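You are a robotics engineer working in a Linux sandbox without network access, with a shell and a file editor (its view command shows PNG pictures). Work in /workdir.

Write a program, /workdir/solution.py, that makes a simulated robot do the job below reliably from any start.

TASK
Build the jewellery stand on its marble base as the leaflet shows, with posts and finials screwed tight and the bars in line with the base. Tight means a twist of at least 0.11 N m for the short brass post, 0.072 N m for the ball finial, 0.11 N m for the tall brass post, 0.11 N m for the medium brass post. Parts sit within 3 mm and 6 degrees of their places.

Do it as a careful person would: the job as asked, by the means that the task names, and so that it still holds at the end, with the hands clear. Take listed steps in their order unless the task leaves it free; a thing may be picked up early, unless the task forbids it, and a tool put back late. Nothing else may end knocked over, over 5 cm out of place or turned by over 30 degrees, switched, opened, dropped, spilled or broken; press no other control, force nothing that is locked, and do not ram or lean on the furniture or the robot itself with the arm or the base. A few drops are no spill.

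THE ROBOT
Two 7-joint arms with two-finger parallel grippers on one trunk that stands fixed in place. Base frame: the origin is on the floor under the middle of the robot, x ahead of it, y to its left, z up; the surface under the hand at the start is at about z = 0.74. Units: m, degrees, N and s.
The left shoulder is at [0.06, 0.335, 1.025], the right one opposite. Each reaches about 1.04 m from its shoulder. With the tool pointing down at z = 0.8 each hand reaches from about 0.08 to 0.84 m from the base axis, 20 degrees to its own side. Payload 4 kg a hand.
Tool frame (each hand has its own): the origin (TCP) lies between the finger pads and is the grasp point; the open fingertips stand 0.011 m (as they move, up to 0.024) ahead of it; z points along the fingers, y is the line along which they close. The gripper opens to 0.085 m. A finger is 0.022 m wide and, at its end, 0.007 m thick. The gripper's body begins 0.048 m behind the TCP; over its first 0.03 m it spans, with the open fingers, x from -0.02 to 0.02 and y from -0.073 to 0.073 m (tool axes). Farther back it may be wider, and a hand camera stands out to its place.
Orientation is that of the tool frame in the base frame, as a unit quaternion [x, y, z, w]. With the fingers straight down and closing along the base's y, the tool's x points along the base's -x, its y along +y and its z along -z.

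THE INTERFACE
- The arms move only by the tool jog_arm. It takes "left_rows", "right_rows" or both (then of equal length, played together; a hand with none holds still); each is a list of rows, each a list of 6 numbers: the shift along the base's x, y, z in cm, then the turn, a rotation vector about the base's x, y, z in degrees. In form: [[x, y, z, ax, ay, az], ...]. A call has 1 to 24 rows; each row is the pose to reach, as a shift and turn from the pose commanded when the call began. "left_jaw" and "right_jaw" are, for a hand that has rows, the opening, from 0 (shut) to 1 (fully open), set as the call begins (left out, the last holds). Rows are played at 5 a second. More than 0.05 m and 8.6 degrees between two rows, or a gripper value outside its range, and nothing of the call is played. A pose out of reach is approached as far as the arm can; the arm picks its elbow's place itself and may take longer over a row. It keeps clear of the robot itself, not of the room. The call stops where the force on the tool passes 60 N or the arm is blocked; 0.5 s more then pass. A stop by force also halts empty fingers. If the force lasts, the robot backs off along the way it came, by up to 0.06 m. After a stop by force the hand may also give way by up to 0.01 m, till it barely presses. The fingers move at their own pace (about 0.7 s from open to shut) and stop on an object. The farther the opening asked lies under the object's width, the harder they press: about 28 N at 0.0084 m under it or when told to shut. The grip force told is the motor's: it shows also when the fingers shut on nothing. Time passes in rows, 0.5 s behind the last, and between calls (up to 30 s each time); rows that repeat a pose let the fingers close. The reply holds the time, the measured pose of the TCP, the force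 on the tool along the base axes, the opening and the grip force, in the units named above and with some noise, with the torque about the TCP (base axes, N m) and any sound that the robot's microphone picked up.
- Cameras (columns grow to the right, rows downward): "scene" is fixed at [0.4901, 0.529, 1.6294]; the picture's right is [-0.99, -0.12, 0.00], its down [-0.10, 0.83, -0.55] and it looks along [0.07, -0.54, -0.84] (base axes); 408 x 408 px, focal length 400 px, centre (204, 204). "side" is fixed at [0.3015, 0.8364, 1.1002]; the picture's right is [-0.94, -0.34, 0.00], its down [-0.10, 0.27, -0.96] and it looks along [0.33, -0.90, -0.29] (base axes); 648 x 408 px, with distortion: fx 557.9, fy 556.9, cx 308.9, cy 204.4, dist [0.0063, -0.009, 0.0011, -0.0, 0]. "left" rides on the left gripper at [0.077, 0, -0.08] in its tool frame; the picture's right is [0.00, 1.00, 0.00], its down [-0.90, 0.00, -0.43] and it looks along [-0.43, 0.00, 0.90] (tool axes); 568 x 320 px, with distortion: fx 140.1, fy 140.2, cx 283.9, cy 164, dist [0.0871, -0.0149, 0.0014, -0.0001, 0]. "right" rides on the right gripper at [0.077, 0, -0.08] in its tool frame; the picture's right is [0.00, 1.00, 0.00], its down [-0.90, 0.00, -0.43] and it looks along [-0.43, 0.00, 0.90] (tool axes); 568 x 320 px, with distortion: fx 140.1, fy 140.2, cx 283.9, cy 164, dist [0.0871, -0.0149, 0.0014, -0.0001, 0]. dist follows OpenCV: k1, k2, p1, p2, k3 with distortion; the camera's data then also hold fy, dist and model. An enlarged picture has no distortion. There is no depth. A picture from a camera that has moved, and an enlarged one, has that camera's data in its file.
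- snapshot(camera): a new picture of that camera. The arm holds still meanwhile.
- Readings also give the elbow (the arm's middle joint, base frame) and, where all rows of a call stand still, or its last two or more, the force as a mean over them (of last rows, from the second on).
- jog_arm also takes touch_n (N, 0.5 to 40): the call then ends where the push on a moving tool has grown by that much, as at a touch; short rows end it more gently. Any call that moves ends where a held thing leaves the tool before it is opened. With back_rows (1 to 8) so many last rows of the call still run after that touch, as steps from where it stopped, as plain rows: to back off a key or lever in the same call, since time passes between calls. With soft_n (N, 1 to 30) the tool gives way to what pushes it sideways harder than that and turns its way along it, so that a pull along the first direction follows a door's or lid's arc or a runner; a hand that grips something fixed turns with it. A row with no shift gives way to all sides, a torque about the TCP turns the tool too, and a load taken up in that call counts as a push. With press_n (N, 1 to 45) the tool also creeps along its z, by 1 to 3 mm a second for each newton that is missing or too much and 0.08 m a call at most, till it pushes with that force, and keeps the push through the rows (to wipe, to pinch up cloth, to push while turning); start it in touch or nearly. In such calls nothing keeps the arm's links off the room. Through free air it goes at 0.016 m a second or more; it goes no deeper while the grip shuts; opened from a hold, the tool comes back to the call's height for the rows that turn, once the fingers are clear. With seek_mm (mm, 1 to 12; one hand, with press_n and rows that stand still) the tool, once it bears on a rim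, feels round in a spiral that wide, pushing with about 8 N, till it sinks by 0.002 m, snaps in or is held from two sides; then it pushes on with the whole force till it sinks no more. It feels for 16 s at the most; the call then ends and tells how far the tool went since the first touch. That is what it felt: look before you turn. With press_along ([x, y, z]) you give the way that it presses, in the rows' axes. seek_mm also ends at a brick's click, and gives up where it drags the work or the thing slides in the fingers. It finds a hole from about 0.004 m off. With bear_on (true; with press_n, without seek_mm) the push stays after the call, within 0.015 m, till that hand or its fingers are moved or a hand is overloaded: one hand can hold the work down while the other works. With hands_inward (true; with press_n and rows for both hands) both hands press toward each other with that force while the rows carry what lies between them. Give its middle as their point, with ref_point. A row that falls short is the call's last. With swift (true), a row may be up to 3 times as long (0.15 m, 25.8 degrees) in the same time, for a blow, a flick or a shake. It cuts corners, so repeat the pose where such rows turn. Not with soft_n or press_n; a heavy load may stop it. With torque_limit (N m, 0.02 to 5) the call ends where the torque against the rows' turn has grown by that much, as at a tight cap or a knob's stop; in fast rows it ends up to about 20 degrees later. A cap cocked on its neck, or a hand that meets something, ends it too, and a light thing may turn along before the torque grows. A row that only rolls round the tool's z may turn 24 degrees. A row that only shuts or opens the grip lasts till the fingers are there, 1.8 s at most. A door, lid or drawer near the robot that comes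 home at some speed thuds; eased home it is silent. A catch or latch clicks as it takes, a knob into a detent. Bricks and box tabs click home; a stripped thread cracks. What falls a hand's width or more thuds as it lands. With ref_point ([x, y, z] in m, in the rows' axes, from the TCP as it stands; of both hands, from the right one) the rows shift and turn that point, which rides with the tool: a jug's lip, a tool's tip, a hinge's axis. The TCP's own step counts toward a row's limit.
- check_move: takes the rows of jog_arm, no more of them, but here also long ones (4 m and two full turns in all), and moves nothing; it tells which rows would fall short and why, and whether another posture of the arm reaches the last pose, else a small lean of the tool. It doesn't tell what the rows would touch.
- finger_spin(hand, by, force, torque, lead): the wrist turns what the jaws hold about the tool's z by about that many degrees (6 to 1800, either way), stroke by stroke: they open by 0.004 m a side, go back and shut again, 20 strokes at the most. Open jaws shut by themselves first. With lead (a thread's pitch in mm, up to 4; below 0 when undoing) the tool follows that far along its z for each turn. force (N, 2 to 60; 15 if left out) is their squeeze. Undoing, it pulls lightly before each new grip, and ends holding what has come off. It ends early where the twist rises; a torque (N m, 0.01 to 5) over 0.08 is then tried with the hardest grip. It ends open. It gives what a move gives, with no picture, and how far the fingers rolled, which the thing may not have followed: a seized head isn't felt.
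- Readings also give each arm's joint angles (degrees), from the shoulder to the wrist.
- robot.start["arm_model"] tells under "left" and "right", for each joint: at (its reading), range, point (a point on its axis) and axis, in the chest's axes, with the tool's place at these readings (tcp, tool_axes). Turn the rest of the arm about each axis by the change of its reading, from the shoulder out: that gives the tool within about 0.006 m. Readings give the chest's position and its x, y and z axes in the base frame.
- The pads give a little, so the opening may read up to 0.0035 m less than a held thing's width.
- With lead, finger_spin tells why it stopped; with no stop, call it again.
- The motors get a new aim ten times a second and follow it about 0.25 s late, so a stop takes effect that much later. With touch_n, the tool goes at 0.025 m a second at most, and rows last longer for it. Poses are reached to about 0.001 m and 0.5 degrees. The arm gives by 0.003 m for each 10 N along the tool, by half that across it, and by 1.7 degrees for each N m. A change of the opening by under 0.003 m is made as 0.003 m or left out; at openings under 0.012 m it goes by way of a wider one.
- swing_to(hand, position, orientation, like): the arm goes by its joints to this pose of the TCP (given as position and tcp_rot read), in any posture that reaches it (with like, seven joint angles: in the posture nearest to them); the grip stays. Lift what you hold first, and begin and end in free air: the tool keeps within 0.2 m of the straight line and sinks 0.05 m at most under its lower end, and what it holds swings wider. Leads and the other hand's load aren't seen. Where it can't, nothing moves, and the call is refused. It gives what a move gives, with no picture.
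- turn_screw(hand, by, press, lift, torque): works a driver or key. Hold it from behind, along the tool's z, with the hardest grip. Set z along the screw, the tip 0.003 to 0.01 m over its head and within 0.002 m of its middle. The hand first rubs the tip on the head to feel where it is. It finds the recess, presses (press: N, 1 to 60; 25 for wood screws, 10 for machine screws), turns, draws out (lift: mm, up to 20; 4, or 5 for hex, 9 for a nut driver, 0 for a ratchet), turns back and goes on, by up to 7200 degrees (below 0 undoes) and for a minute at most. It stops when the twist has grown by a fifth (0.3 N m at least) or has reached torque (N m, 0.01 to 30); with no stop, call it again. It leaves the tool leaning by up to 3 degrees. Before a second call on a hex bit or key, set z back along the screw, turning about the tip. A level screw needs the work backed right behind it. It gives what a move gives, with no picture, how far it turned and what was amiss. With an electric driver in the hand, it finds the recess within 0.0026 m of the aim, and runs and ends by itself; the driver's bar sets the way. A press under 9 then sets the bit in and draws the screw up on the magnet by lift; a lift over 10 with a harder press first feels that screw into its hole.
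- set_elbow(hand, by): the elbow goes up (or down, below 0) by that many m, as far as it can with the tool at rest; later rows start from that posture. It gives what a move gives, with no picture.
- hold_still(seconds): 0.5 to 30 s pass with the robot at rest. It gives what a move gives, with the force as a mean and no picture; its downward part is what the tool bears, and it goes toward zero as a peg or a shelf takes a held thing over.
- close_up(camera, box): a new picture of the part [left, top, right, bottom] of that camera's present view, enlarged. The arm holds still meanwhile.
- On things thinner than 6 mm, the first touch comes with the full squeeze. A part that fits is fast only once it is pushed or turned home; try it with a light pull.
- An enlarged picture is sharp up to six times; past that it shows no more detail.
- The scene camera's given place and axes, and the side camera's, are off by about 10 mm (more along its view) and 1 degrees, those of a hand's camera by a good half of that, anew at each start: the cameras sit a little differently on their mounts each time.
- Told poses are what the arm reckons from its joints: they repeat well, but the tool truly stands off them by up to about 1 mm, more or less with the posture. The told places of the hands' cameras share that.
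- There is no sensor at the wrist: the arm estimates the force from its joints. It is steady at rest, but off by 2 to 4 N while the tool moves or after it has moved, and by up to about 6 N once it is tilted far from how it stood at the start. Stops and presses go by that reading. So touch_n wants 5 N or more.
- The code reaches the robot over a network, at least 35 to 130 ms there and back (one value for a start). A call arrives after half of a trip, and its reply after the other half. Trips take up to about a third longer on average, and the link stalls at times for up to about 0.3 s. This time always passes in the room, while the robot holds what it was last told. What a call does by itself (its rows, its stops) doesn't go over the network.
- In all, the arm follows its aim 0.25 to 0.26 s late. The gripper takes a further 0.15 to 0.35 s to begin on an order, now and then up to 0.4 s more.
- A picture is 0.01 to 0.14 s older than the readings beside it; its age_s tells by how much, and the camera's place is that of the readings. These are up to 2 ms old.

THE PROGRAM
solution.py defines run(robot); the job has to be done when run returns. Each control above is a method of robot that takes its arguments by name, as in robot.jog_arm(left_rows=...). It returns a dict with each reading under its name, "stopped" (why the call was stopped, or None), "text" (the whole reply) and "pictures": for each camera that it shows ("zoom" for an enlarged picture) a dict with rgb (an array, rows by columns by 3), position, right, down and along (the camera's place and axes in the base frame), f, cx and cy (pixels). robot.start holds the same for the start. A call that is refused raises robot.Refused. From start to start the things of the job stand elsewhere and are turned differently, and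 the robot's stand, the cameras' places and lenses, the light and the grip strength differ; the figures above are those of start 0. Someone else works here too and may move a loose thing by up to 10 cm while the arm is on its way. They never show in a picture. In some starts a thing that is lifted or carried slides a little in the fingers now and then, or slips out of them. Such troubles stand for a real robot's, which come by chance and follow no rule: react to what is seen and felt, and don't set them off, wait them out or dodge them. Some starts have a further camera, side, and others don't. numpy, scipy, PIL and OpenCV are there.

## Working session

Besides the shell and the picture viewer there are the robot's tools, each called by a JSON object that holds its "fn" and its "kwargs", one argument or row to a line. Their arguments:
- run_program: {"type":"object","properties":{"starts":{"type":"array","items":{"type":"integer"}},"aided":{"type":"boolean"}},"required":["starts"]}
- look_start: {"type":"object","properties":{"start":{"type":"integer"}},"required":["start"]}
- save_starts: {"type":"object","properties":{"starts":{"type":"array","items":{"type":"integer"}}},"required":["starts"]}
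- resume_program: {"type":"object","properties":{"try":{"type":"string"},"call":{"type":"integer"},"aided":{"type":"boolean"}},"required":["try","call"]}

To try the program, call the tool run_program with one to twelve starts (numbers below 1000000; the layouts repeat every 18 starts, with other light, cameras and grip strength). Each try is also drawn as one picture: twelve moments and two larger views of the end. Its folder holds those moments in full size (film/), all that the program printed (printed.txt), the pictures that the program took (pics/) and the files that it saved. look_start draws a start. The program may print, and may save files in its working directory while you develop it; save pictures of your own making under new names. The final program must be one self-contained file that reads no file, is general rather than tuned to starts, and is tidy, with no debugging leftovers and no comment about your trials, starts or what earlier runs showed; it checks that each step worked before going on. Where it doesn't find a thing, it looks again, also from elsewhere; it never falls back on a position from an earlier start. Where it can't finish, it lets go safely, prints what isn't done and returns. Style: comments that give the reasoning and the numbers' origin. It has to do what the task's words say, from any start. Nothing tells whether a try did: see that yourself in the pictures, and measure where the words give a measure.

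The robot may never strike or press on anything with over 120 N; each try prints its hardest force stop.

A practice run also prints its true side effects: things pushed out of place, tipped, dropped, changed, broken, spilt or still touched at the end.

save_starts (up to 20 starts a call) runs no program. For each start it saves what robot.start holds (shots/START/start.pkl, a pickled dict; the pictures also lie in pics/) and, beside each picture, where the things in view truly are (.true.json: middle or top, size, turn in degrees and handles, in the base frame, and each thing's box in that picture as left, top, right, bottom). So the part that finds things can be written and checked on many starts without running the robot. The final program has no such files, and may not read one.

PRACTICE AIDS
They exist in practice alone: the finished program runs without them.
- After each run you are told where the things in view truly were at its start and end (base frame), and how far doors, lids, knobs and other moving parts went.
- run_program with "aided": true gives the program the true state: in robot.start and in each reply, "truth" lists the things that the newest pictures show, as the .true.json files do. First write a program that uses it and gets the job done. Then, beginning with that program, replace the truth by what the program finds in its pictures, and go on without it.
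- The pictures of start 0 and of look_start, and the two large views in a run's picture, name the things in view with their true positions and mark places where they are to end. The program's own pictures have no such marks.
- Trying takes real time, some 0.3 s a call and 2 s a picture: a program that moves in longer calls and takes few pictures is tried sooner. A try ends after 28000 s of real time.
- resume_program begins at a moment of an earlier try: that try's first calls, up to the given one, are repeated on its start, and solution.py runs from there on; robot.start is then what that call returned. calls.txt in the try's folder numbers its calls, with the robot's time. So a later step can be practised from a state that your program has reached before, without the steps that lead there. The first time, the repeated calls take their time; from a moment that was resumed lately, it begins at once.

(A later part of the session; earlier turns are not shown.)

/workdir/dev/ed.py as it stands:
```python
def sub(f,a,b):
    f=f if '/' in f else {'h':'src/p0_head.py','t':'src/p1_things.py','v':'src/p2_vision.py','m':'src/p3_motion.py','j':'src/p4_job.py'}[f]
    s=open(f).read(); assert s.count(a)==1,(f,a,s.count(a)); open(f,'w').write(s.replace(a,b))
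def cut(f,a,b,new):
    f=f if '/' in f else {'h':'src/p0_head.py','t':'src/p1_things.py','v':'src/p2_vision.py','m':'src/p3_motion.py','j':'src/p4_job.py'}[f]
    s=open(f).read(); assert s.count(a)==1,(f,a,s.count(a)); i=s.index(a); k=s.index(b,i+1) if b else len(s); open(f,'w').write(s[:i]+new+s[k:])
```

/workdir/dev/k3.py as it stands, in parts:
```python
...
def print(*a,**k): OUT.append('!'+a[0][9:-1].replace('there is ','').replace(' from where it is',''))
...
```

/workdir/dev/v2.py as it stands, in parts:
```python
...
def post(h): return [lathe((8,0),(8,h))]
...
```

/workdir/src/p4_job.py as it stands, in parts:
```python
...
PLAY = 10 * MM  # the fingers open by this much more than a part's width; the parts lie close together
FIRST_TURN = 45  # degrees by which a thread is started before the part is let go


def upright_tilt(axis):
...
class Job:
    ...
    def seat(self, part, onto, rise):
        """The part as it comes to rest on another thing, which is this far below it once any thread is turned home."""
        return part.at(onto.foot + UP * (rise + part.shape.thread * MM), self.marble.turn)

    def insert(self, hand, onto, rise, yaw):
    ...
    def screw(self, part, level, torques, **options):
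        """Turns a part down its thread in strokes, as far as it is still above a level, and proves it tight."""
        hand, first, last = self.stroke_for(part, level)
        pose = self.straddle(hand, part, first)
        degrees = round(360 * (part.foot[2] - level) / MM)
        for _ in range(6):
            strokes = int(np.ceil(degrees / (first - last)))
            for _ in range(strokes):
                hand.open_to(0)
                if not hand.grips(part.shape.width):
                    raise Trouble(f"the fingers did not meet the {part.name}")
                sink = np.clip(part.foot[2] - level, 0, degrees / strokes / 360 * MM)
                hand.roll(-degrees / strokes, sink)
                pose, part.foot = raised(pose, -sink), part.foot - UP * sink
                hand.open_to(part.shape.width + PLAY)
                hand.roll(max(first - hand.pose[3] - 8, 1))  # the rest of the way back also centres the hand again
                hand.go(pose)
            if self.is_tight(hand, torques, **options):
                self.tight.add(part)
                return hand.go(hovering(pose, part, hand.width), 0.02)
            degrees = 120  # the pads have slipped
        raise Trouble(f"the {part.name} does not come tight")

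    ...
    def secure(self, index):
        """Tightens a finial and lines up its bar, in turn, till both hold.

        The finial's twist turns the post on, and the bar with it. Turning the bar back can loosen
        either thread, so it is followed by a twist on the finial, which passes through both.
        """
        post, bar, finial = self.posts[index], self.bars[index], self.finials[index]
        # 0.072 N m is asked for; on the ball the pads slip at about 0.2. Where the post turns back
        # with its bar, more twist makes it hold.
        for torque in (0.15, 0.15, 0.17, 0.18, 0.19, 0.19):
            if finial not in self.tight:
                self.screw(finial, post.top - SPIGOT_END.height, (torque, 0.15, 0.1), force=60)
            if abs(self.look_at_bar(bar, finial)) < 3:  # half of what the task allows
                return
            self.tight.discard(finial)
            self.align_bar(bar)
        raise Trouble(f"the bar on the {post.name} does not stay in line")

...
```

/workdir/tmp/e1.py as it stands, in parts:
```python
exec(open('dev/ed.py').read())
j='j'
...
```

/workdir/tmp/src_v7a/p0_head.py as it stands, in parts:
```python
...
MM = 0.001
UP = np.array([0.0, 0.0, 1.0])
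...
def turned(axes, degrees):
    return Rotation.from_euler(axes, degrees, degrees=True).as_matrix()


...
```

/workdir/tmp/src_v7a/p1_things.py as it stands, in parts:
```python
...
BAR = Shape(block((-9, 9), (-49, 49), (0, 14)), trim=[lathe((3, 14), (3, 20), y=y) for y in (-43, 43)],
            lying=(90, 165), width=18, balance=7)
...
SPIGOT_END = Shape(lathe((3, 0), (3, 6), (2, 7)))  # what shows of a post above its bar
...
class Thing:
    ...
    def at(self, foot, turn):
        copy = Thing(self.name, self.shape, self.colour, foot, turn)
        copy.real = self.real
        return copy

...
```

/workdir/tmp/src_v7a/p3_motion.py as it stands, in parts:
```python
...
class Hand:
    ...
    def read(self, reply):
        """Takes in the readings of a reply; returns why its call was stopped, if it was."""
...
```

```bash
cd /workdir && cat dev/mk.py; grep -n "STEP\|skew\|tight\|Trouble" runs/031_start129/log.txt | sed -n 1,120p
```

```text
# mk.py [until=N] [resume=RUN:STEP] [plain]
import sys,glob,pickle,base64
a=dict(x.split('=') if '=' in x else (x,1) for x in sys.argv[1:])
s='\n\n'.join(open(f).read().strip('\n')+'\n' for f in sorted(glob.glob('src/p*.py')))
if 'plain' not in a:
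    s+=open('dev/wrap.py').read()
    if 'until' in a: s+=f"DEV['until']={a['until']}\n"
    if 'extra' in a: s+=open(a['extra']).read()
    if 'resume' in a:
        run,step=a['resume'].split(':'); S=pickle.load(open(f'runs/{run}/log.pkl','rb'))['states'][int(step)]
        s+=f"RESUME={base64.b64encode(pickle.dumps(S))!r}\n"; print('resume at call',S['n'])
open('solution.py','w').write(s); compile(s,'solution.py','exec')
1:[   1    1.1] STEP 1 finding the parts and standing them up
5:[  61  112.4] STEP 2 the left collar
14:[  90  139.4] STEP 3 the middle collar
23:[ 121  167.0] STEP 4 the right collar
32:[ 155  200.3] STEP 5 the short post, tight
46:[ 215  308.2]   tight True
47:[ 217  310.8] STEP 6 the medium post, tight
60:[ 277  424.7]   tight True
61:[ 279  427.1] STEP 7 the tall post, tight
75:[ 339  543.2]   tight True
76:[ 341  545.6] STEP 8 the left bar
85:[ 369  575.7] STEP 9 the middle bar
93:[ 397  609.2] STEP 10 the right bar
102:[ 425  640.6] STEP 11 the left finial, tight and with its bar in line
116:[ 552  833.3]   tight True
118:[ 557  837.5]   skew -17.1 
122:[ 575  877.2]   tight True
124:[ 580  881.3]   skew -0.5 
125:[ 581  882.8] STEP 12 the right finial, tight and with its bar in line
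137:[ 667 1054.6]   tight True
139:[ 676 1062.7]   skew -18.4 
143:[ 700 1113.7]   tight True
145:[ 709 1122.1]   skew -10.2 
149:[ 732 1173.8]   tight True
151:[ 741 1182.0]   skew -14.0 
156:[ 766 1235.9]   tight True
158:[ 775 1244.4]   skew -12.7 
162:[ 798 1295.2]   tight True
164:[ 807 1303.3]   skew -7.8 
168:[ 830 1355.0]   tight True
170:[ 839 1363.4]   skew -11.6 
171:[ 846 1380.3] PRINT Trouble: the bar on the medium post does not stay in line.
178:[ 886 1456.5]   tight True
180:[ 895 1466.0]   skew -6.2 
184:[ 918 1518.8]   tight True
186:[ 927 1526.7]   skew -8.3 
190:[ 950 1577.9]   tight True
192:[ 959 1585.9]   skew -7.8 
196:[ 982 1636.5]   tight True
198:[ 991 1644.5]   skew -5.9 
202:[1014 1696.3]   tight True
204:[1023 1704.6]   skew -5.8 
208:[1047 1756.0]   tight True
210:[1056 1764.1]   skew -8.3 
211:[1063 1781.1] PRINT Trouble: the bar on the medium post does not stay in line.
218:[1101 1854.9]   tight True
220:[1110 1862.9]   skew -5.8 
224:[1133 1916.4]   tight True
226:[1138 1920.9]   skew -5.9 
230:[1161 1973.0]   tight True
232:[1166 1977.8]   skew -5.3 
236:[1187 2026.5]   tight True
238:[1192 2031.9]   skew -6.0 
242:[1214 2080.7]   tight True
244:[1223 2088.3]   skew -5.8 
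248:[1244 2136.5]   tight True
250:[1253 2144.4]   skew -5.4 
251:[1260 2161.6] PRINT Trouble: the bar on the medium post does not stay in line.
258:[1298 2236.0]   tight True
260:[1303 2240.1]   skew -4.3 
264:[1323 2290.2]   tight True
266:[1328 2295.4]   skew -1.5 
267:[1329 2296.9] STEP 13 the middle finial, tight and with its bar in line
280:[1410 2466.8]   tight True
282:[1415 2472.0]   skew -16.8 
288:[1434 2521.0]   tight True
290:[1439 2525.7]   skew -2.2 
291:[1440 2527.1] STEP 14 the pink cone
300:[1469 2563.0] STEP 15 the teal cone
310:[1501 2602.7] STEP 16 the cream cone
319:[1532 2642.4] STEP 17 the pot
328:[1563 2679.4] STEP 18 the lid
337:[1594 2716.7] STEP 19 the last check of the right bar
339:[1603 2728.3]   skew -1.5 
340:[1604 2730.0] STEP 20 the last check of the middle bar
342:[1610 2742.4]   skew -2.2 
343:[1611 2743.8] STEP 21 the last check of the left bar
345:[1617 2753.4]   skew -0.0 
346:[1618 2754.8] STEP 22 taking the hands away
```

```bash
cd /workdir && timeout 500 python dev/k1.py '[0,2,7,10]' 2>&1 | tail -20; python dev/mk.py resume=031_start129:12 until=12
```

```text
0 ([], array([0., 0., 0.]))
   col:l0 col:l0 col:l0 sho:l-6 [l290] med:l6 [r290] tal:l0 [l290] bar:r6 bar:r0 bar:r0 fin:l0 [l120] fin:l6 [l295] fin:l0 [l295] pin:r12 tea:r12 cre:r0 pot:r0 lid:r0 [r295] [l120]
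   sim 1316 calls 742 pics 198 cpu 36
2 ([], array([0., 0., 0.]))
   cre:l-38>57 col:l0 col:l0 col:l0 sho:l-6 [l290] med:l6 [r290] tal:l0 [l290] bar:r6 bar:r0 bar:r0 fin:l0 [l120] fin:l6 [l295] fin:l0 [l295] pin:r12 tea:r12 cre:l24 pot:r0 lid:r0 [r295] [l120]
   sim 1348 calls 757 pics 201 cpu 34
7 ([], array([0., 0., 0.]))
   cre:r54>-41 col:l0 col:l0 col:l0 sho:l-6 [l290] med:l6 [r290] tal:l0 [l290] bar:r6 bar:r0 bar:r-12s-20 fin:l0 [l120] fin:l6 [l295] fin:l0 [l295] pin:r0 tea:r12 cre:l24 pot:r0 lid:r0 [r295] [l120]
   sim 1370 calls 765 pics 201 cpu 35
10 ([], array([ 0.05, -0.1 ,  0.  ]))
   col:l0 col:l6 col:r0 sho:l6 [l285] med:l24 [r285] tal:l12 [r285] bar:r6 bar:r0 bar:r12s20 fin:l0 [l120] fin:r12 [r295] fin:l18 [r295] pin:r-6 tea:r12 cre:r18 pot:r-6 lid:r0 [r295] [r120]
   sim 1369 calls 751 pics 198 cpu 35
resume at call 581
```

{"fn": "resume_program", "kwargs": {
  "try": "031_start129",
  "call": 581
}}

```text
start 129: the program ran to its end; ended at 1722 s after 448 calls; force stops 0; side effects: none; picture: runs/032_start129/film.png
truly, at the start (base frame, m): brass collar middle [0.577, 0.39, 0.75], turned -91.0 degrees; walnut bar middle [0.558, -0.22, 0.761], turned -90.0 degrees; brass collar middle [0.576, 0.33, 0.75], turned -91.0 degrees; walnut bar middle [0.605, -0.22, 0.761], turned -90.0 degrees; brass collar middle [0.574, 0.27, 0.75], turned -91.0 degrees; walnut bar middle [0.652, -0.22, 0.761], turned -90.0 degrees; ring cone middle [0.704, -0.28, 0.773], turned -90.0 degrees; ring cone middle [0.704, -0.16, 0.773], turned -90.0 degrees; ring cone middle [0.704, -0.22, 0.773], turned -90.0 degrees; trinket pot middle [0.775, -0.265, 0.758], turned -90.0 degrees; trinket pot lid middle [0.775, -0.175, 0.758], turned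 -90.0 degrees; short brass post middle [0.741, 0.327, 0.785], turned -91.0 degrees; ball finial middle [0.657, 0.389, 0.757], turned -91.0 degrees; tall brass post middle [0.739, 0.267, 0.82], turned -91.0 degrees; ball finial middle [0.656, 0.329, 0.757], turned -91.0 degrees; medium brass post middle [0.742, 0.387, 0.803], turned -91.0 degrees
truly, at the end (base frame, m): brass collar middle [0.661, 0.166, 0.765], turned -90.0 degrees; walnut bar middle [0.662, 0.168, 0.84], turned -90.0 degrees; brass collar middle [0.662, 0.06, 0.765], turned -106.0 degrees; walnut bar middle [0.662, 0.06, 0.91], turned -90.0 degrees; brass collar middle [0.661, -0.046, 0.765], turned -92.0 degrees; walnut bar middle [0.662, -0.046, 0.875], turned -92.0 degrees; ring cone middle [0.704, -0.28, 0.773], turned -90.0 degrees; ring cone middle [0.704, -0.16, 0.773], turned -90.0 degrees; ring cone middle [0.704, -0.22, 0.773], turned -90.0 degrees; trinket pot middle [0.775, -0.265, 0.758], turned -90.0 degrees; trinket pot lid middle [0.775, -0.175, 0.758], turned -90.0 degrees; short brass post middle [0.662, 0.167, 0.81], turned -110.0 degrees; ball finial middle [0.662, 0.167, 0.856], turned -112.0 degrees; tall brass post middle [0.662, 0.06, 0.845], turned -103.0 degrees; ball finial middle [0.655, 0.329, 0.757], turned -91.0 degrees; medium brass post middle [0.662, -0.047, 0.828], turned -107.0 degrees
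[1384] Trouble: the bar on the medium post does not stay in line.
[1713] Not done: the middle finial, tight and with its bar in line; the pink cone; the teal cone; the cream cone; the pot; the lid; the last check of the rig
```

```bash
cd /workdir && cat runs/032_start129/log.txt | cut -c1-220
```

```text
[   1  883.8] STEP 12 the right finial, tight and with its bar in line
[   7  890.5]   at finial z2 [1.   0.98] [191 175] moved [-0.  -0.3 -0.5] 
[  11  894.5]   at_load finial z3 [0.86] [143] moved [-0.4  0.2 -0.6] 
[  12  895.8] FETCHED finial left tilt 12 > 12 shift 0 roll 0 bite 10.0 yaw 120 w 0.0212
[  19  903.3]   at post's end z5 [0.93 0.74] [61 46] moved [-0.4 -0.4 -0.1] 
[  21  904.4]   at_load finial z6 [0.99] [101] moved [-0.2  0.2 -1. ] 
[  23  906.6]     stopped in row 1 (left hand): TOUCH ([0.6596, -0.0445, 0.9126], [-1.4, 2.6, 2.0])
[  25  909.6]     stopped in row 1 (left hand): TOUCH ([0.6615, -0.044, 0.9126], [-2.0, 1.9, 0.2])
[  25  909.6]   holds True
[  25  909.6] INSERTED True [ 0.2  0.1 -0.1]
[  37  922.1]   at finial z8 [1.   0.97] [151 126] moved [-0.   0.1 -0.2] 
[  37  922.1]   stroke right (np.int64(355), np.int64(60))
[  44  935.6]   at finial z10 [0.96 0.99] [164 137] moved [ 0.6  0.5 -0.1] 
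[  88 1056.9]     fingers rolled: 2.0 | strokes: 2 | stopped: the twist at the wrist rose to the torque asked for
[  89 1057.6]   tight True
[  90 1058.6]   stroke right (np.int64(355), np.int64(60))
[  98 1065.6]   skew -17.8 
[ 105 1083.1]   stroke right (np.int64(355), np.int64(60))
[ 117 1099.7]   at finial z14 [0.98 1.  ] [153 130] moved [ 0.2 -0.2 -0.2] 
[ 120 1115.5]     fingers rolled: 1.0 | strokes: 2 | stopped: the twist at the wrist rose to the torque asked for
[ 121 1116.6]   tight True
[ 122 1117.6]   stroke right (np.int64(355), np.int64(60))
[ 130 1126.2]   skew -10.5 
[ 137 1143.4]   stroke right (np.int64(355), np.int64(60))
[ 150 1162.1]   at finial z18 [0.97 1.  ] [156 129] moved [ 0.   0.  -0.1] 
[ 153 1178.0]     fingers rolled: 11.0 | strokes: 2 | stopped: the twist at the wrist rose to the torque asked for
[ 154 1179.5]   tight True
[ 155 1180.5]   stroke right (np.int64(355), np.int64(60))
[ 163 1187.3]   skew -12.6 
[ 170 1204.4]   stroke right (np.int64(355), np.int64(60))
[ 182 1221.1]   at finial z22 [0.96 1.  ] [156 129] moved [-0.2 -0.  -0.1] 
[ 185 1236.9]     fingers rolled: 11.0 | strokes: 2 | stopped: the twist at the wrist rose to the torque asked for
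[ 186 1238.2]   tight True
[ 187 1239.3]   stroke right (np.int64(355), np.int64(60))
[ 195 1246.1]   skew -12.5 
[ 202 1262.9]   stroke right (np.int64(355), np.int64(60))
[ 214 1279.2]   at finial z26 [0.95 1.  ] [154 129] moved [-0.  -0.1 -0.1] 
[ 217 1295.2]     fingers rolled: 11.0 | strokes: 2 | stopped: the twist at the wrist rose to the torque asked for
[ 218 1296.3]   tight True
[ 219 1297.3]   stroke right (np.int64(355), np.int64(60))
[ 227 1304.3]   skew -10.1 
[ 234 1322.8]   stroke right (np.int64(355), np.int64(60))
[ 246 1340.0]   at finial z30 [0.96 1.  ] [157 128] moved [-0.1  0.1 -0.1] 
[ 249 1357.1]     fingers rolled: 18.0 | strokes: 2 | stopped: the twist at the wrist rose to the torque asked for
[ 250 1358.2]   tight True
[ 251 1359.2]   stroke right (np.int64(355), np.int64(60))
[ 259 1366.8]   skew -9.6 
[ 266 1384.2] PRINT Trouble: the bar on the medium post does not stay in line.
[ 294 1417.1]   e_marble brass z44 [0.93 0.89 0.77 0.86 0.91 0.86 0.   0.84 0.88 0.85 0.92 0.  ] [ 54 201 203 370 293  73   0 130 174 341 173   0] moved [-0.6  0.2  0. ] 
[ 294 1417.1] SURVEY [0.6227 0.0605] -0.0 [('tray', [0.654, 0.33], -1), ('tray', [0.672, -0.22], 1), ('leaflet', [0.821, 0.136], 0)]
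[ 294 1417.1]    
[ 294 1417.1]   stroke right (np.int64(355), np.int64(60))
[ 303 1444.9]   at finial z46 [0.94 1.  ] [154 131] moved [ 0.3 -0.  -0.2] 
[ 306 1460.8]     fingers rolled: 2.0 | strokes: 2 | stopped: the twist at the wrist rose to the torque asked for
[ 307 1462.0]   tight True
[ 308 1463.1]   stroke right (np.int64(355), np.int64(60))
[ 316 1470.4]   skew -5.4 
[ 323 1487.1]   stroke right (np.int64(355), np.int64(60))
[ 335 1504.9]   at finial z50 [0.95 0.99] [155 132] moved [-0.2 -0.2 -0.1] 
[ 338 1521.1]     fingers rolled: 18.0 | strokes: 2 | stopped: the twist at the wrist rose to the torque asked for
[ 339 1522.2]   tight True
[ 340 1523.2]   stroke right (np.int64(355), np.int64(60))
[ 348 1530.7]   skew -5.5 
[ 355 1548.1]   stroke right (np.int64(355), np.int64(60))
[ 367 1565.6]   at finial z54 [0.92 1.  ] [155 132] moved [ 0.   0.2 -0.1] 
[ 370 1581.9]     fingers rolled: 17.0 | strokes: 2 | stopped: the twist at the wrist rose to the torque asked for
[ 371 1583.1]   tight True
[ 372 1584.0]   stroke right (np.int64(355), np.int64(60))
[ 380 1592.6]   skew -6.2 
[ 387 1609.4]   stroke right (np.int64(355), np.int64(60))
[ 399 1626.5]   at finial z58 [0.94 1.  ] [154 129] moved [ 0.2  0.  -0.2] 
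[ 402 1642.6]     fingers rolled: 2.0 | strokes: 2 | stopped: the twist at the wrist rose to the torque asked for
[ 403 1643.8]   tight True
[ 404 1644.9]   stroke right (np.int64(355), np.int64(60))
[ 412 1652.2]   skew -5.4 
[ 419 1669.4]   stroke right (np.int64(355), np.int64(60))
[ 431 1687.2]   at finial z62 [0.95 1.  ] [155 128] moved [-0.2 -0.1 -0.2] 
[ 434 1703.6]     fingers rolled: 17.0 | strokes: 2 | stopped: the twist at the wrist rose to the torque asked for
[ 435 1705.0]   tight True
[ 436 1706.1]   stroke right (np.int64(355), np.int64(60))
[ 444 1713.4]   skew -2.4 
[ 444 1713.4] PRINT Not done: the middle finial, tight and with its bar in line; the pink cone; the teal cone; the cream cone; the pot; the lid; the last check of the right bar; the last check of the middle bar; the last
[ 448 1722.0] cpu 30 rss 230
```

```bash
cd /workdir && cat > tmp/skews.py <<'EOF'
import glob,re,sys
for d in sorted(glob.glob('runs/02[79]_*')+glob.glob('runs/031_*')):
    try: L=open(d+'/log.txt').read().split('\n')
    except Exception: continue
    out={};st=None
    for l in L:
        m=re.search(r'STEP (\d+)',l)
        if m: st=int(m[1])
        m=re.search(r'skew (\S+)',l)
        if m and st in(11,12,13): out.setdefault(st,[]).append(float(m[1]))
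        m=re.search(r'fingers rolled: (\S+)',l)
        if m and st in(11,12,13): out.setdefault(st,[]).append('r'+m[1][:-2])
    print(d[5:], ' | '.join(' '.join(map(str,v[:12])) for v in out.values()))
EOF
python tmp/skews.py
```

```text
027_start73 r0 -19.4 r2 -0.7 | r1 -11.9 r1 -5.3 r1 -3.9 r0 -3.7 r0 -3.0 r2 -0.4 | r0 -16.3 r2 -0.2
027_start74 r0 -17.6 r2 -0.7 | r2 -9.9 r1 0.2 | r0 -11.4 r2 -3.5 r2 -5.0 r2 -1.3
027_start75 r2 -19.0 r2 -0.0 | r0 -20.4 r2 -0.3 | r1 -15.5 r2 -0.6
027_start76 r1 -20.2 r2 -0.2 | r2 -12.1 r2 -6.0 r2 -1.4 | r1 -9.9 r2 -8.9 r1 -1.6
027_start78 r0 -17.3 r11 -0.4 | r2 -9.9 r11 -9.6 r11 -7.8 r11 -8.0 r2 -7.2 r11 -7.8 | r1 -14.7 r22 -0.5
027_start79 r2 -17.5 r17 -7.3 r18 -7.4 r17 -6.6 r22 -8.1 r22 -7.1 | r2 -15.2 r22 -4.5 r17 -3.5 r17 -2.5 | r2 -14.8 r27 -1.7
027_start82 r1 -16.3 r2 0.1 | r0 -13.6 r2 -0.5 | r2 -8.7 r2 -8.3 r1 -5.9 r2 -5.8 r2 -6.8 r2 -7.7
027_start83 r21 -17.4 r2 -6.5 r2 -6.0 r2 -5.6 r2 -6.1 r2 -4.4 | r2 -14.2 r17 -0.9 | r2 -14.2 r1 -1.4
027_start84 r1 -15.3 r27 -1.6 | r2 -13.5 r2 -6.9 r2 -6.8 r2 -0.4 | r2 -15.5 r21 -3.1 r19 -1.5
027_start87 r0 -17.0 r2 -0.7 | r1 -11.3 r2 0.1 | r0 -18.4 r2 -0.1
027_start88 r0 -20.8 r2 -0.6 | r0 -20.9 r2 -0.2 | r0 -19.1 r2 -1.0
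027_start89 r0 -21.1 r2 -0.7 | r1 -20.9 r2 -0.1 | r0 -20.4 r2 -0.9
029_start103 r1 -16.6 r2 -6.2 r1 -7.9 r2 -5.5 r2 -4.4 r2 -3.4 | r40 r28 -17.8 r2 -0.3
029_start104 r2 -17.7 r2 -6.9 r21 -2.6 | r1 -13.8 r2 -3.9 r2 -2.5 | r1 -16.5 r2 -0.7
029_start90 r0 -20.6 r12 -0.5 | r2 -12.2 r1 -9.9 r2 -2.9 | r2 -9.8 r2 -3.4 r12 -4.7 r17 -3.1 r2 -5.1 r11 -2.7
029_start91 r0 -19.1 r2 -0.3 | r2 -17.3 r2 -0.2 | r1 -17.8 r2 -0.4
029_start92 r2 -15.3 r11 -6.2 r12 -3.6 r2 -3.5 r2 -2.5 | r22 -17.7 r2 -0.1 | r2 -14.8 r18 -1.3
029_start93 r21 -18.1 r2 -0.9 | r2 -11.9 r1 -12.7 r11 -5.1 r11 -9.0 r11 -1.4 | r1 -14.4 r21 -1.5
029_start94 r1 -12.1 r1 -9.0 r11 -10.2 r2 -6.3 r2 -2.4 | r1 -15.4 r12 -0.7 | r0 -23.1 r2 -0.2
029_start95 r0 -17.0 r2 -0.7 | r0 -19.0 r11 -0.3 | r1 -17.1 r2 -0.6
029_start96 r17 -17.0 r2 -0.1 | r1 -14.0 r2 -4.0 r2 -2.5 | r0 -13.6 r2 -0.1
029_start97 r2 -15.8 r2 -4.3 r17 -6.2 r11 -4.9 r11 -4.8 r11 -4.2 | r2 -18.2 r40 r2 -0.9 | r2 -16.6 r11 -0.4
029_start98 r2 -18.3 r22 -0.1 | r2 -15.3 r2 -2.1 | r2 -14.8 r11 -1.7
029_start99 r0 -16.4 r2 -0.5 | r0 -20.6 r2 -0.5 | r0 -21.1 r10 -0.6
031_start120 r2 -20.3 r11 -0.6
031_start121 r0 -19.1 r2 -0.3 | r0 -25.3 r1 -0.5 | r0 -16.7 r1 0.0
031_start122 r2 -19.3 r1 -0.6 | r2 -16.0 r1 -0.3 | r2 -14.4 r1 -2.6
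031_start123 r2 -21.1 r2 -0.5 | r12 -8.7 r2 -7.7 r11 -10.5 r11 -5.3 r21 -4.8 r11 -4.9 | r2 -10.7 r1 -10.3 r28 -9.0 r22 -5.8 r21 -6.5 r22 -1.7
031_start124 r0 -20.0 r2 -0.1 | r0 -20.9 r1 -0.2 | r0 -16.9 r2 -0.2
031_start125 r17 -19.7 r2 -0.0 | r40 r1 -15.7 r17 -0.6 | r2 -9.9 r2 -12.9 r12 -1.9
031_start126 r0 -20.8 r11 -0.6 | r1 -13.7 r14 -0.3 | r2 -17.3 r19 -0.8
031_start127 r0 -22.4 r12 -0.1
031_start128 r0 -22.3 r11 -1.0 | r0 -18.7 r1 -5.5 r11 -4.1 r11 -3.0 r11 -3.0 | r0 -14.6 r1 -0.3
031_start129 r22 -17.1 r11 -0.5 | r1 -18.4 r11 -10.2 r11 -14.0 r11 -12.7 r21 -7.8 r21 -11.6 | r0 -16.8 r40 r40 r0 -2.2
031_start130 r0 -20.2 r2 -0.7 | r1 -13.6 r2 -0.3 | r0 -26.5 r11 -0.1
031_start131 r0 -19.6 r2 -0.1 | r0 -22.6 r2 -0.2 | r0 -19.2 r1 -0.7
```

```bash
cd /workdir && cat src/p3_motion.py | sed -n 1,302p
```

```text
# ---------------------------------------------------------------------------------------------
# Moving. A pose is [x, y, z, yaw, tilt, lean]. At yaw 0 a hand's camera is on the robot's side of
# the fingers; tilt turns about the line along which they close and raises the camera's side.
# Yaw is not wrapped, since the wrist has less than one turn.
# ---------------------------------------------------------------------------------------------

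TOUCH = 6  # N; the force reading is off by up to 4 N in motion
ELBOW_UP = [-22, 22, 0, 80, 0, 78, 22]  # an arm's joints at its parking place, by the arm model
ROOMY, TIGHT = 15 * MM, 2 * MM  # the clearance that is wanted, and the least that will do


def frames(poses):
    return (turned("ZYX", poses[..., 3:].reshape(-1, 3)) @ DOWN).reshape(*poses.shape[:-1], 3, 3)


def raised(poses, heights):
    return poses + np.multiply.outer(heights, np.r_[UP, 0, 0, 0])


def between(start, end, step, turn_step=7.7):
    """Evenly spaced poses after the start, up to the end; a row may turn 8.6 degrees."""
    change = end - start
    count = int(np.ceil(max(length(change[:3]) / step, np.abs(change[3:]).sum() / turn_step, 1)))
    return start + change * np.arange(1, count + 1)[:, None] / count


def holding(point, yaws, tilt, held):
    """The poses with these yaws that bring a point of the tool's frame to a point in the room."""
    poses = np.stack(np.broadcast_arrays(*point, yaws, tilt, 0), -1)
    poses[..., :3] -= frames(poses) @ held
    return poses


def swung(poses, turn, about):
    """The poses, turned by rotation vectors about a point of the tool's frame."""
    axes = frames(poses)
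    after = Rotation.from_rotvec(turn).as_matrix() @ axes
    angles = Rotation.from_matrix(after @ DOWN).as_euler("ZYX", degrees=True)
    return poses + np.concatenate([(axes - after) @ about, wrapped(angles - poses[..., 3:])], -1)


def fingertip(width):
    """How far the fingertips stand ahead of the TCP: 11 mm when open, more as their 57 mm links swing in."""
    return np.sqrt(0.05715 ** 2 - (width / 2 - 0.0054) ** 2) - 0.03247


def hand_boxes(width):
    """The corners of boxes round the hand, in the tool's frame, from the task's sizes and the gripper's linkage.

    The tips come first. The last five are the palm and, out of the camera's view, the wrist, plug, camera and mount.
    """
    half, tip = width / 2 / MM, fingertip(width) / MM
    finger = [(11, half, half + 7, tip - 16, tip), (14, half, half + 16, tip - 38, tip - 16),
              (14, half + 8, half + 24, tip - 38, tip - 28), (14, half + 8, half + 30, tip - 46, tip - 38),
              (20, half + 1, half + 14, -48, tip - 38), (14, half + 8, half + 34, -48, tip - 46),
              (10, half + 20, max(half + 34, 58), -48, max(tip - 56, -47))]
    fingers = [block((-x, x), (side * inner, side * outer), z) for x, inner, outer, *z in finger for side in (-1, 1)]
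    return np.array([*fingers, block((-20, 20), (-73, 73), (-90, -48)), block((-43, 43), (-43, 43), (-360, -90)),
                     block((-60, -37), (-18, 18), (-130, -93)), block((40, 108), (-20, 20), (-130, -75)),
                     block((0, 90), (-47, 47), (-175, -148))])


def box_gap(points, boxes):
    """How far points lie from the nearest of the boxes, each given by points that span it."""
    low, high, points = boxes.min(1), boxes.max(1), points[..., None, :]
    return length(np.maximum(np.maximum(low - points, points - high), 0)).min(-1)


class Room:
    """What a hand has to keep clear of: a level floor, and as much of the things as rises above it."""

    def __init__(self, things, floor=TRAY_FLOOR):
        points = np.vstack([np.empty((0, 3)), *(thing.cloud for thing in things)])
        self.floor, self.points = floor, points[points[:, 2] > floor + MM]
        self.slabs = [thing for thing in things if thing.shape in (MARBLE, LEAFLET) and thing.top > floor + MM]

    def clearance(self, poses, width, load=None):
        """For each pose, the least gap round the hand and its load, up to ROOMY. The tips may reach the floor."""
        boxes = hand_boxes(width)
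        corners = np.vstack([*boxes, *([load.cloud] if load else [])])
        gaps = []
        for pose in poses:
            axes = frames(pose)
            local = (self.points - pose[:3]) @ axes
            local = local[((local > corners.min(0) - ROOMY) & (local < corners.max(0) + ROOMY)).all(1)]
            outer = corners @ axes.T + pose[:3]
            apart = [box_gap(local, boxes), outer[16:, 2] - self.floor, *(slab.gap(outer) for slab in self.slabs)]
            if load:
                apart.append(box_gap((local - load.foot) @ load.turn, load.shape.cloud[None]))
            gaps.append(np.concatenate(apart).min(initial=ROOMY))
        return np.array(gaps)


class Hand:
    """An arm with its gripper and camera. load is what it holds, as a thing in the tool's frame."""

    def __init__(self, robot, side):
        self.robot, self.side, self.sign = robot, side, 1 if side == "left" else -1
        self.shoulder = np.array([0.06, 0.335 * self.sign, 1.025])
        self.parking = np.array([0.46, 0.5 * self.sign, 1.02, 180, 0, 0])  # out of the other hand's way
        self.camera, self.lens, self.load = Camera(), robot.start["pictures"][side], None
        self.read(robot.start)
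        self.mount_place = (self.lens["position"] - self.pose[:3]) @ self.axes
        self.mount_axes = self.axes.T @ np.array([self.lens[way] for way in ("right", "down", "along")]).T

    def read(self, reply):
        """Takes in the readings of a reply; returns why its call was stopped, if it was."""
        place = np.array(reply[self.side + "_position"])
        self.axes = Rotation.from_quat(reply[self.side + "_tcp_rot"]).as_matrix()
        self.width = reply[self.side + "_grip_width"]
        yaw, tilt, lean = Rotation.from_matrix(self.axes @ DOWN).as_euler("ZYX", degrees=True)
        self.joints = reply[self.side + "_joint angles"]
        by_wrist = azimuth(place - self.shoulder) + 180 - self.sign * self.joints[6]
        self.pose = np.r_[place, by_wrist + wrapped(yaw - by_wrist), tilt, lean]
        self.aim = place, self.axes  # the commanded pose, from which rows count
        return reply["stopped"]

    def carried(self):
        """The load as a thing in the room."""
        return self.load.at(self.pose[:3] + self.axes @ self.load.foot, self.axes @ self.load.turn)

    def as_load(self, thing):
        """A thing of the room in the tool's frame."""
        return thing.at((thing.foot - self.pose[:3]) @ self.axes, self.axes.T @ thing.turn)

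    def grips(self, width):
        """Whether the fingers stand at this width; the pads give by up to 3.5 mm."""
        return -4 * MM < self.width - width < 2.5 * MM

    def reach(self, poses):
        """By how much poses lie within the arm's reach, in m, counting a degree as a mm.

        By the arm model, the wrist is 0.31 m behind the TCP; upper arm and forearm are 0.421 and 0.314 m and
        stretch to 0.722. The wrist bends by 117 and twists by 175 degrees, of which an elbow swung outward
        takes up to 25. It stays 0.25 m before the shoulders, so that the arm keeps off the trunk.
        """
        across, along = frames(poses)[..., 1], frames(poses)[..., 2]
        arm = poses[..., :3] - 0.3095 * along - self.shoulder
        stretch, heading = length(arm), np.radians(azimuth(arm))
        cosine = (stretch ** 2 + 0.3143 ** 2 - 0.4208 ** 2) / (2 * 0.3143 * stretch)  # of the angle at the wrist
        slope = np.arcsin(arm[..., 2] / stretch) - np.arccos(cosine.clip(-1, 1))
        forearm = np.stack([np.cos(slope) * np.cos(heading), np.cos(slope) * np.sin(heading), np.sin(slope)], -1)
        hinge = np.cross(forearm, along)
        bend = np.degrees(np.arccos((forearm * along).sum(-1)))
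        twist = np.degrees(np.arctan2((np.cross(hinge, across) * along).sum(-1), -(hinge * across).sum(-1)))
        rough = poses[..., 3] - azimuth(poses[..., :3] - self.shoulder) - 180
        angles = [112 - bend, bend - 25, 150 - np.abs(rough + wrapped(twist - rough))]  # a straight wrist would flip
        return np.min([0.718 - stretch, arm[..., 0] - 0.25, np.min(angles, 0) * MM], 0)

    def eased(self, poses):
        """Poses beyond the arm's stretch, leaned outward about the pads by up to 12 degrees to come within it."""
        arm = poses[..., :3] - 0.3095 * frames(poses)[..., 2] - self.shoulder
        angle = np.clip((length(arm) - 0.716) / 0.28, 0, 0.21)
        return swung(poses, unit(np.cross(arm, UP)) * angle[..., None], 0.018 * UP)

    def rows(self, poses):
        """Poses as rows of jog_arm."""
        turns_to = Rotation.from_matrix(frames(poses) @ self.aim[1].T).as_rotvec(degrees=True)
        return np.c_[(poses[:, :3] - self.aim[0]) * 100, turns_to].tolist()

    def jog(self, rows, **options):
        """Plays rows and watches the load; returns why the call was stopped, if it was."""
        place = self.aim[0] + np.array(rows[-1][:3]) / 100
        axes = Rotation.from_rotvec(rows[-1][3:], degrees=True).as_matrix() @ self.aim[1]
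        stopped = self.read(self.robot.jog_arm(**{self.side + "_rows": rows}, **options))
        # The arm misses each pose by up to 1 mm and 0.5 degrees, which must not be carried into the next move.
        shift, turn = place - self.pose[:3], Rotation.from_matrix(axes @ self.axes.T).as_rotvec()
        if not stopped and length(shift) < 1.5 * MM and length(turn) < np.radians(1):
            self.aim = self.pose[:3] + 0.7 * shift, Rotation.from_rotvec(0.7 * turn).as_matrix() @ self.axes
        if self.load and self.width < self.load.shape.width - 6 * MM:
            name, self.load = self.load.name, None
            raise Trouble(f"the {name} slipped out of the fingers")
        return stopped

    def move(self, pose, step=0.04, **options):
        """Goes straight toward a pose; returns why it was stopped, if it was."""
        pose, most = self.eased(pose), 21  # rows, so that a call turns by under 180 degrees
        for _ in range(0, len(between(self.pose, pose, step)), most):
            stopped = self.jog(self.rows(between(self.pose, pose, step)[:most]), **options)
            if stopped:
                return stopped
        return None

    def is_at(self, pose, within):
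        """Whether the hand is this near to a pose, counting a degree as 2 mm."""
        off = self.pose - self.eased(pose)
        return max(length(off[:3]), np.abs(off[3:]).max() * 2 * MM) < within

    @property
    def parked(self):
        return self.is_at(self.parking, 0.01)

    def go(self, pose, step=0.04, **options):
        """Goes straight to a pose. A stop gets further tries, since the force reading can mimic a touch."""
        for _ in range(3):
            stopped = self.move(pose, step, **options)
            if self.is_at(pose, 1.5 * MM if stopped else 3 * MM):
                return
        raise Trouble(f"the {self.side} hand fell short: {stopped or 'out of reach'}")

    def open_to(self, width):
        """Sets the opening; a row that stands still lasts till the fingers are there."""
        self.jog([[0] * 6], **{self.side + "_jaw": float(min(width / 0.085, 1))})

    def roll(self, degrees, sink=0):
        """Turns the tool about its own axis, to a greater yaw, by the 24 degrees a row that a pure roll may."""
        last = np.r_[-100 * sink * UP, -degrees * self.axes[:, 2]]
        self.jog(np.linspace(0, last, int(abs(degrees) // 24) + 2)[1:].tolist())

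    def routes(self, goal, aside):
        """Ways to a pose, shortest first: straight, or aside, up, back to a lane, across, down and in."""
        def way(end):
            x, y, z = end[:3] + aside
            return [end, np.r_[x, y, z, end[3:]], np.r_[x, y, level, end[3:]],
                    np.r_[min(x, lane), y, level, end[3], end[4:] * slanting]]

        found = [[self.pose, goal]]
        for rise, lane, slanting in product((0, 0.02, 0.045, 0.075, 0.11, 0.15, 0.2), (1, 0.6, 0.52, 0.44), (1, 0)):
            level = max(self.pose[2], goal[2]) + rise
            found.append(way(self.pose) + way(goal)[::-1])
        return [self.eased(route) for route in
                sorted(map(np.array, found), key=lambda route: length(np.diff(route[:, :3], axis=0)).sum())]

    def best_route(self, goal, room, aside):
        """The shortest way that has room, or else the roomiest, if any will do."""
        ends = np.array([self.pose, self.eased(goal)])
        at_ends, best = room.clearance(ends, self.width, self.load), (-np.inf, None)
        for route in self.routes(goal, aside):
            poses = np.vstack([between(start, end, ROOMY) for start, end in zip(route, route[1:])])
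            if self.reach(poses).min() < min(self.reach(ends).min(), 0) - 5 * MM:
                continue
            gaps = room.clearance(poses, self.width, self.load)
            # Where an end is cramped, the way has to open out from there.
            wanted = (at_ends + 0.15 * length(poses[:, None, :3] - ends[:, :3])).min(1).clip(max=ROOMY) - MM
            if gaps.min() > min(TIGHT, at_ends.min() - MM) and (gaps - wanted).min() > best[0]:
                best = (gaps - wanted).min(), route
            if best[0] >= 0:
                break
        return best[1]

    def travel(self, goal, room):
        """Goes through free air to a pose; where something overhangs an end, by way of a step aside."""
        asides = [np.zeros(3), *(0.03 * turned("z", heading)[:, 0] for heading in range(0, 360, 45))]
        route = next((route for aside in asides if (route := self.best_route(goal, room, aside)) is not None), None)
        if route is None:
            raise Trouble(f"there is no clear way for the {self.side} hand")
        for pose in route[1:]:
            if not self.is_at(pose, 1.5 * MM):
                self.go(pose)

    def right_shoulder(self, room):
        """An arm whose upper part leans backward (joint 2 below zero) cannot reach across, and is swung round."""
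        if self.joints[1] < 0:
            self.travel(self.parking, room)
            place, turn = self.parking[:3].tolist(), Rotation.from_matrix(frames(self.parking)).as_quat().tolist()
            self.read(self.robot.swing_to(hand=self.side, position=place, orientation=turn, like=ELBOW_UP))

    def in_camera(self, local):
        """The tangents, rightward and downward, at which the camera sees points of the tool's frame."""
        seen = (local - self.mount_place) @ self.mount_axes
        return seen[..., :2] / np.maximum(seen[..., 2:], MM)

    def view(self, points, zoom=6, past_load=True):
        """A view that holds these points, enlarged by this much at the most; six is as far as pictures are sharp."""
        slopes = self.in_camera((np.atleast_2d(points) - self.pose[:3]) @ self.axes).clip(-1.3, 1.3)
        radii = length(slopes)[:, None] ** 2
        bulge = 1 + self.lens["dist"][0] * radii + self.lens["dist"][1] * radii ** 2
        pixels = slopes * bulge * self.lens["f"] + [self.lens["cx"], self.lens["cy"]]
        size = np.array(self.lens["rgb"].shape[1::-1])
        half = size / 2 * np.clip((np.ptp(pixels, axis=0) / size).max() + 0.05, 1 / zoom, 0.9)
        middle = np.clip((pixels.min(0) + pixels.max(0)) / 2, half, size - half)
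        reply = self.robot.close_up(camera=self.side, box=np.r_[middle - half, middle + half].round(2).tolist())
        blinds = [*(hand_boxes(self.width)[:-4] @ self.axes.T + self.pose[:3])]
        if past_load and self.load:
            blinds += self.carried().hulls()
        return View(self.camera, reply["pictures"]["zoom"], blinds)

    def lookouts(self, thing, near, room, variety):
        """Two poses near this one from which the camera sees a thing past the fingers, from well apart."""
        steps = np.array(list(product((0, 25, 50, 75), (0, -35, 35, -60, 60), (0, 25, 50)))) * MM
        poses = self.eased(np.vstack([near + np.c_[steps @ turned("z", near[3] + turn).T, 0 * steps + [turn, 0, 0]]
                                      for turn in (0, -30, 30, -75, 75)]))
        sights = thing.middle - poses[:, :3] - frames(poses) @ self.mount_place
        local = np.einsum("pi,pij->pj", sights, frames(poses))
        along = np.linspace(0.3, 1, 20)[:, None]
        rays = self.mount_place + along[..., None] * local
        beside = box_gap(rays, hand_boxes(self.width)[:-4])
        if self.load:
            beside = np.minimum(beside, self.load.gap(rays))
        usable = (beside / along).min(0) > min(thing.shape.high[0] + 3 * MM, 12 * MM)
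        usable &= (np.abs(self.in_camera(rays[-1])[:, 1]) < 0.8) & (self.reach(poses) > 0)
        usable[usable] = room.clearance(poses[usable], self.width, self.load) > 6 * MM
        if usable.sum() < 2:
            raise Trouble(f"the {self.side} hand has no clear view of the {thing.name}")
        sights, poses = unit(sights[usable]), poses[usable]
        # Thirty degrees between the views fix the depth well, and 15 from the vertical part a post from
        # its collar; each such degree is worth 15 mm of way.
        slant = np.degrees(np.arccos(-sights[:, 2])).clip(max=15) + variety * CHANCE.uniform(0, 15, len(poses))
        worth = (np.degrees(np.arccos((sights @ sights.T).clip(max=1))).clip(max=30) + slant + slant[:, None]) * 15 * MM
        for start, end, weight in ((near, poses[:, None], 1), (poses[:, None], poses, 1), (poses, near, 2)):
            worth = worth - weight * length((end - start) * [1, 1, 1, 2 * MM, 0, 0])
        return poses[list(np.unravel_index(worth.argmax(), worth.shape))]
```

```bash
cd /workdir && cat > tmp/e2.py <<'EOF'
exec(open('dev/ed.py').read())
j='j'
sub(j,'''FIRST_TURN = 45  # degrees by which a thread is started before the part is let go
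''','''FIRST_TURN = 45  # degrees by which a thread is started before the part is let go
BAR_LEAD = 17  # a finial drags its bar along by about this many degrees as it comes tight, so the bar starts ahead
''')
sub(j,'''        return part.at(onto.foot + UP * (rise + part.shape.thread * MM), self.marble.turn)
''','''        turn = turned("z", self.marble.yaw + BAR_LEAD * (part.shape is BAR))
        return part.at(onto.foot + UP * (rise + part.shape.thread * MM), turn)
''')
cut(j,'''        # 0.072 N m is asked for; on the ball''','''            if abs(self.look_at_bar''','''        for _ in range(6):
            if finial not in self.tight:
                # 0.072 N m is asked for, and 0.11 of the post; on the ball the pads slip at about 0.2.
                self.screw(finial, post.top - SPIGOT_END.height, (0.15, 0.15, 0.1), force=60)
''')
EOF
python tmp/e2.py && sed -n '/def secure/,/def stand_up/p' src/p4_job.py && python dev/mk.py resume=031_start123:9 until=13
```

```text
    def secure(self, index):
        """Tightens a finial and lines up its bar, in turn, till both hold.

        The finial's twist turns the post on, and the bar with it. Turning the bar back can loosen
        either thread, so it is followed by a twist on the finial, which passes through both.
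        """
        post, bar, finial = self.posts[index], self.bars[index], self.finials[index]
        for _ in range(6):
            if finial not in self.tight:
                # 0.072 N m is asked for, and 0.11 of the post; on the ball the pads slip at about 0.2.
                self.screw(finial, post.top - SPIGOT_END.height, (0.15, 0.15, 0.1), force=60)
            if abs(self.look_at_bar(bar, finial)) < 3:  # half of what the task allows
                return
            self.tight.discard(finial)
            self.align_bar(bar)
        raise Trouble(f"the bar on the {post.name} does not stay in line")

    def stand_up(self):
resume at call 421
```

{"fn": "resume_program", "kwargs": {
  "try": "031_start123",
  "call": 421
}}

```text
start 123: the program ran to its end; ended at 1373 s after 388 calls; force stops 0; side effects: none; picture: runs/033_start123/film.png
truly, at the start (base frame, m): brass collar middle [0.587, 0.244, 0.75], turned -89.0 degrees; walnut bar middle [0.558, -0.37, 0.761], turned -90.0 degrees; brass collar middle [0.588, 0.184, 0.75], turned -89.0 degrees; walnut bar middle [0.605, -0.37, 0.761], turned -90.0 degrees; brass collar middle [0.59, 0.124, 0.75], turned -89.0 degrees; walnut bar middle [0.648, -0.427, 0.761], turned -82.0 degrees; ring cone middle [0.704, -0.43, 0.773], turned -90.0 degrees; ring cone middle [0.704, -0.31, 0.773], turned -90.0 degrees; ring cone middle [0.704, -0.37, 0.773], turned -90.0 degrees; trinket pot middle [0.775, -0.415, 0.758], turned -90.0 degrees; trinket pot lid middle [0.768, -0.353, 0.758], turned 176.0 degrees; short brass post middle [0.753, 0.188, 0.785], turned -89.0 degrees; ball finial middle [0.667, 0.246, 0.757], turned -89.0 degrees; tall brass post middle [0.755,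 0.128, 0.82], turned -89.0 degrees; ball finial middle [0.668, 0.186, 0.757], turned -89.0 degrees; medium brass post middle [0.752, 0.248, 0.803], turned -89.0 degrees
truly, at the end (base frame, m): brass collar middle [0.663, 0.017, 0.765], turned -76.0 degrees; walnut bar middle [0.661, 0.016, 0.84], turned -90.0 degrees; brass collar middle [0.662, -0.09, 0.765], turned -149.0 degrees; walnut bar middle [0.661, -0.091, 0.91], turned -92.0 degrees; brass collar middle [0.662, -0.198, 0.765], turned -90.0 degrees; walnut bar middle [0.661, -0.197, 0.875], turned -88.0 degrees; ring cone middle [0.704, -0.43, 0.773], turned -90.0 degrees; ring cone middle [0.704, -0.31, 0.773], turned -90.0 degrees; ring cone middle [0.704, -0.37, 0.773], turned -90.0 degrees; trinket pot middle [0.775, -0.415, 0.758], turned -90.0 degrees; trinket pot lid middle [0.768, -0.353, 0.758], turned 177.0 degrees; short brass post middle [0.662, 0.017, 0.81], turned -107.0 degrees; ball finial middle [0.662, 0.017, 0.856], turned -109.0 degrees; tall brass post middle [0.662, -0.09, 0.845], turned -113.0 degrees; ball finial middle [0.662, -0.09, 0.926], turned -138.0 degrees; medium brass post middle [0.661, -0.197, 0.828], turned -110.0 degrees
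[1364] Not done: the pink cone; the teal cone; the cream cone; the pot; the lid; the last check of the right bar; the last check of the middle bar; the last
```

```bash
cd /workdir && grep -n "STEP\|skew\|rolled\|Trouble\|sound\|at bar\|FETCHED" runs/033_start123/log.txt | cut -c1-200
```

```text
1:[   1  692.2] STEP 9 the middle bar
2:[   9  703.1]   at bar z2 [0.71 0.99] [152 172] moved [ 0.1  0.2 -0. ] 
4:[  14  716.0] FETCHED bar right tilt 0 > 0 shift -20 roll 0 bite 4.0 yaw 270 w 0.018
9:[  29  732.5]   at bar z8 [0.88 0.94] [151 170] moved [ 0.1 -0.6 -0.5] 
10:[  30  733.7] STEP 10 the right bar
11:[  36  741.4]   at bar z10 [0.72 1.  ] [153 129] moved [ 0.2  0.2 -0.3] 
13:[  41  754.4] FETCHED bar right tilt 0 > 0 shift -20 roll 0 bite 4.0 yaw 278 w 0.018
18:[  55  766.5]   at bar z16 [0.99 0.95] [152 173] moved [ 0.2 -0.2 -0.5] 
19:[  56  767.7] STEP 11 the left finial, tight and with its bar in line
22:[  67  783.1] FETCHED finial left tilt 0 > 0 shift 0 roll 0 bite 10.0 yaw 105 w 0.0208
31:[ 178  963.9]     fingers rolled: 2.0 | strokes: 2 | stopped: the twist at the wrist rose to the torque asked for
34:[ 184  968.8]   skew -16.1 
37:[ 200 1007.1]     fingers rolled: 11.0 | strokes: 2 | stopped: the twist at the wrist rose to the torque asked for
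40:[ 206 1012.3]   skew -0.6 
41:[ 207 1013.7] STEP 12 the right finial, tight and with its bar in line
44:[ 219 1027.5] FETCHED finial left tilt 30 > 30 shift 0 roll 0 bite 10.0 yaw 105 w 0.0208
53:[ 290 1179.5]     fingers rolled: 2.0 | strokes: 2 | stopped: the twist at the wrist rose to the torque asked for
56:[ 296 1186.0]   skew 2.4 
57:[ 297 1187.4] STEP 13 the middle finial, tight and with its bar in line
60:[ 309 1206.1] FETCHED finial left tilt 18 > 18 shift 0 roll 0 bite 10.0 yaw 195 w 0.0208
68:[ 377 1358.6]     fingers rolled: 1.0 | strokes: 2 | stopped: the twist at the wrist rose to the torque asked for
71:[ 383 1364.3]   skew -2.0 
```

```bash
cd /workdir && cat > tmp/e3.py <<'EOF'
exec(open('dev/ed.py').read())
j='j'
sub(j,'''        The finial's twist turns the post on, and the bar with it. Turning the bar back can loosen
        either thread, so it is followed by a twist on the finial, which passes through both.
''','''        Turning the bar can loosen either thread, so it is followed by a twist on the finial, which
        passes through both.
''')
EOF
python tmp/e3.py && timeout 500 python dev/k1.py '[3,6,11,17]' 2>&1 | tail -20; rm -rf tmp/src_v8; cp -r src tmp/src_v8; python dev/mk.py; df -h /workdir | tail -1
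```

```text
3 ([], array([0.05, 0.05, 0.  ]))
   col:l0 col:l0 col:l-6 sho:l-6 [l290] med:l6 [r290] tal:l0 [l290] bar:l-12 bar:l-18 bar:r-12s-20 fin:l0 [l125] fin:l12 [r295] fin:l0 [l295] pin:r12 tea:r12 cre:r18 pot:r-6 lid:r6 [r295] [l295] [l120]
   sim 1377 calls 761 pics 198 cpu 31
6 ([], array([ 0. , -0.1,  0. ]))
   col:l0 col:l0 col:r0 sho:l-6 [l290] med:l18 [r290] tal:l6 [r290] bar:r0 bar:r0 bar:r12s20 fin:l0 [l125] fin:r0 [r295] fin:l6 [r295] pin:r12 tea:r12 cre:r0 pot:r0 lid:r0 [r295] [r120]
   sim 1343 calls 737 pics 198 cpu 35
11 ([], array([0. , 0.1, 0. ]))
   col:l0 col:l0 col:l0 sho:l-6 [l285] med:l0 [l290] tal:l0 [l285] bar:l0 bar:l0 bar:r0 fin:l0 [l120] fin:l0 [l295] fin:l0 [l295] pin:r-12 tea:r12 cre:r18 pot:r0 lid:r0 [r295] [l295] [l120]
   sim 1309 calls 740 pics 198 cpu 31
17 ([], array([0.  , 0.05, 0.  ]))
   col:l0 col:l0 col:l0 sho:l-6 [l290] med:l0 [l290] tal:l0 [l290] bar:l-6 bar:r-6 bar:r-12s-20 fin:l0 [l125] fin:l0 [l295] fin:l0 [l295] pin:r18 tea:r12 cre:r0 pot:r0 lid:r0 [r295] [l120]
   sim 1293 calls 725 pics 198 cpu 36
/dev/vda        252G   15G   67G  18% /
```

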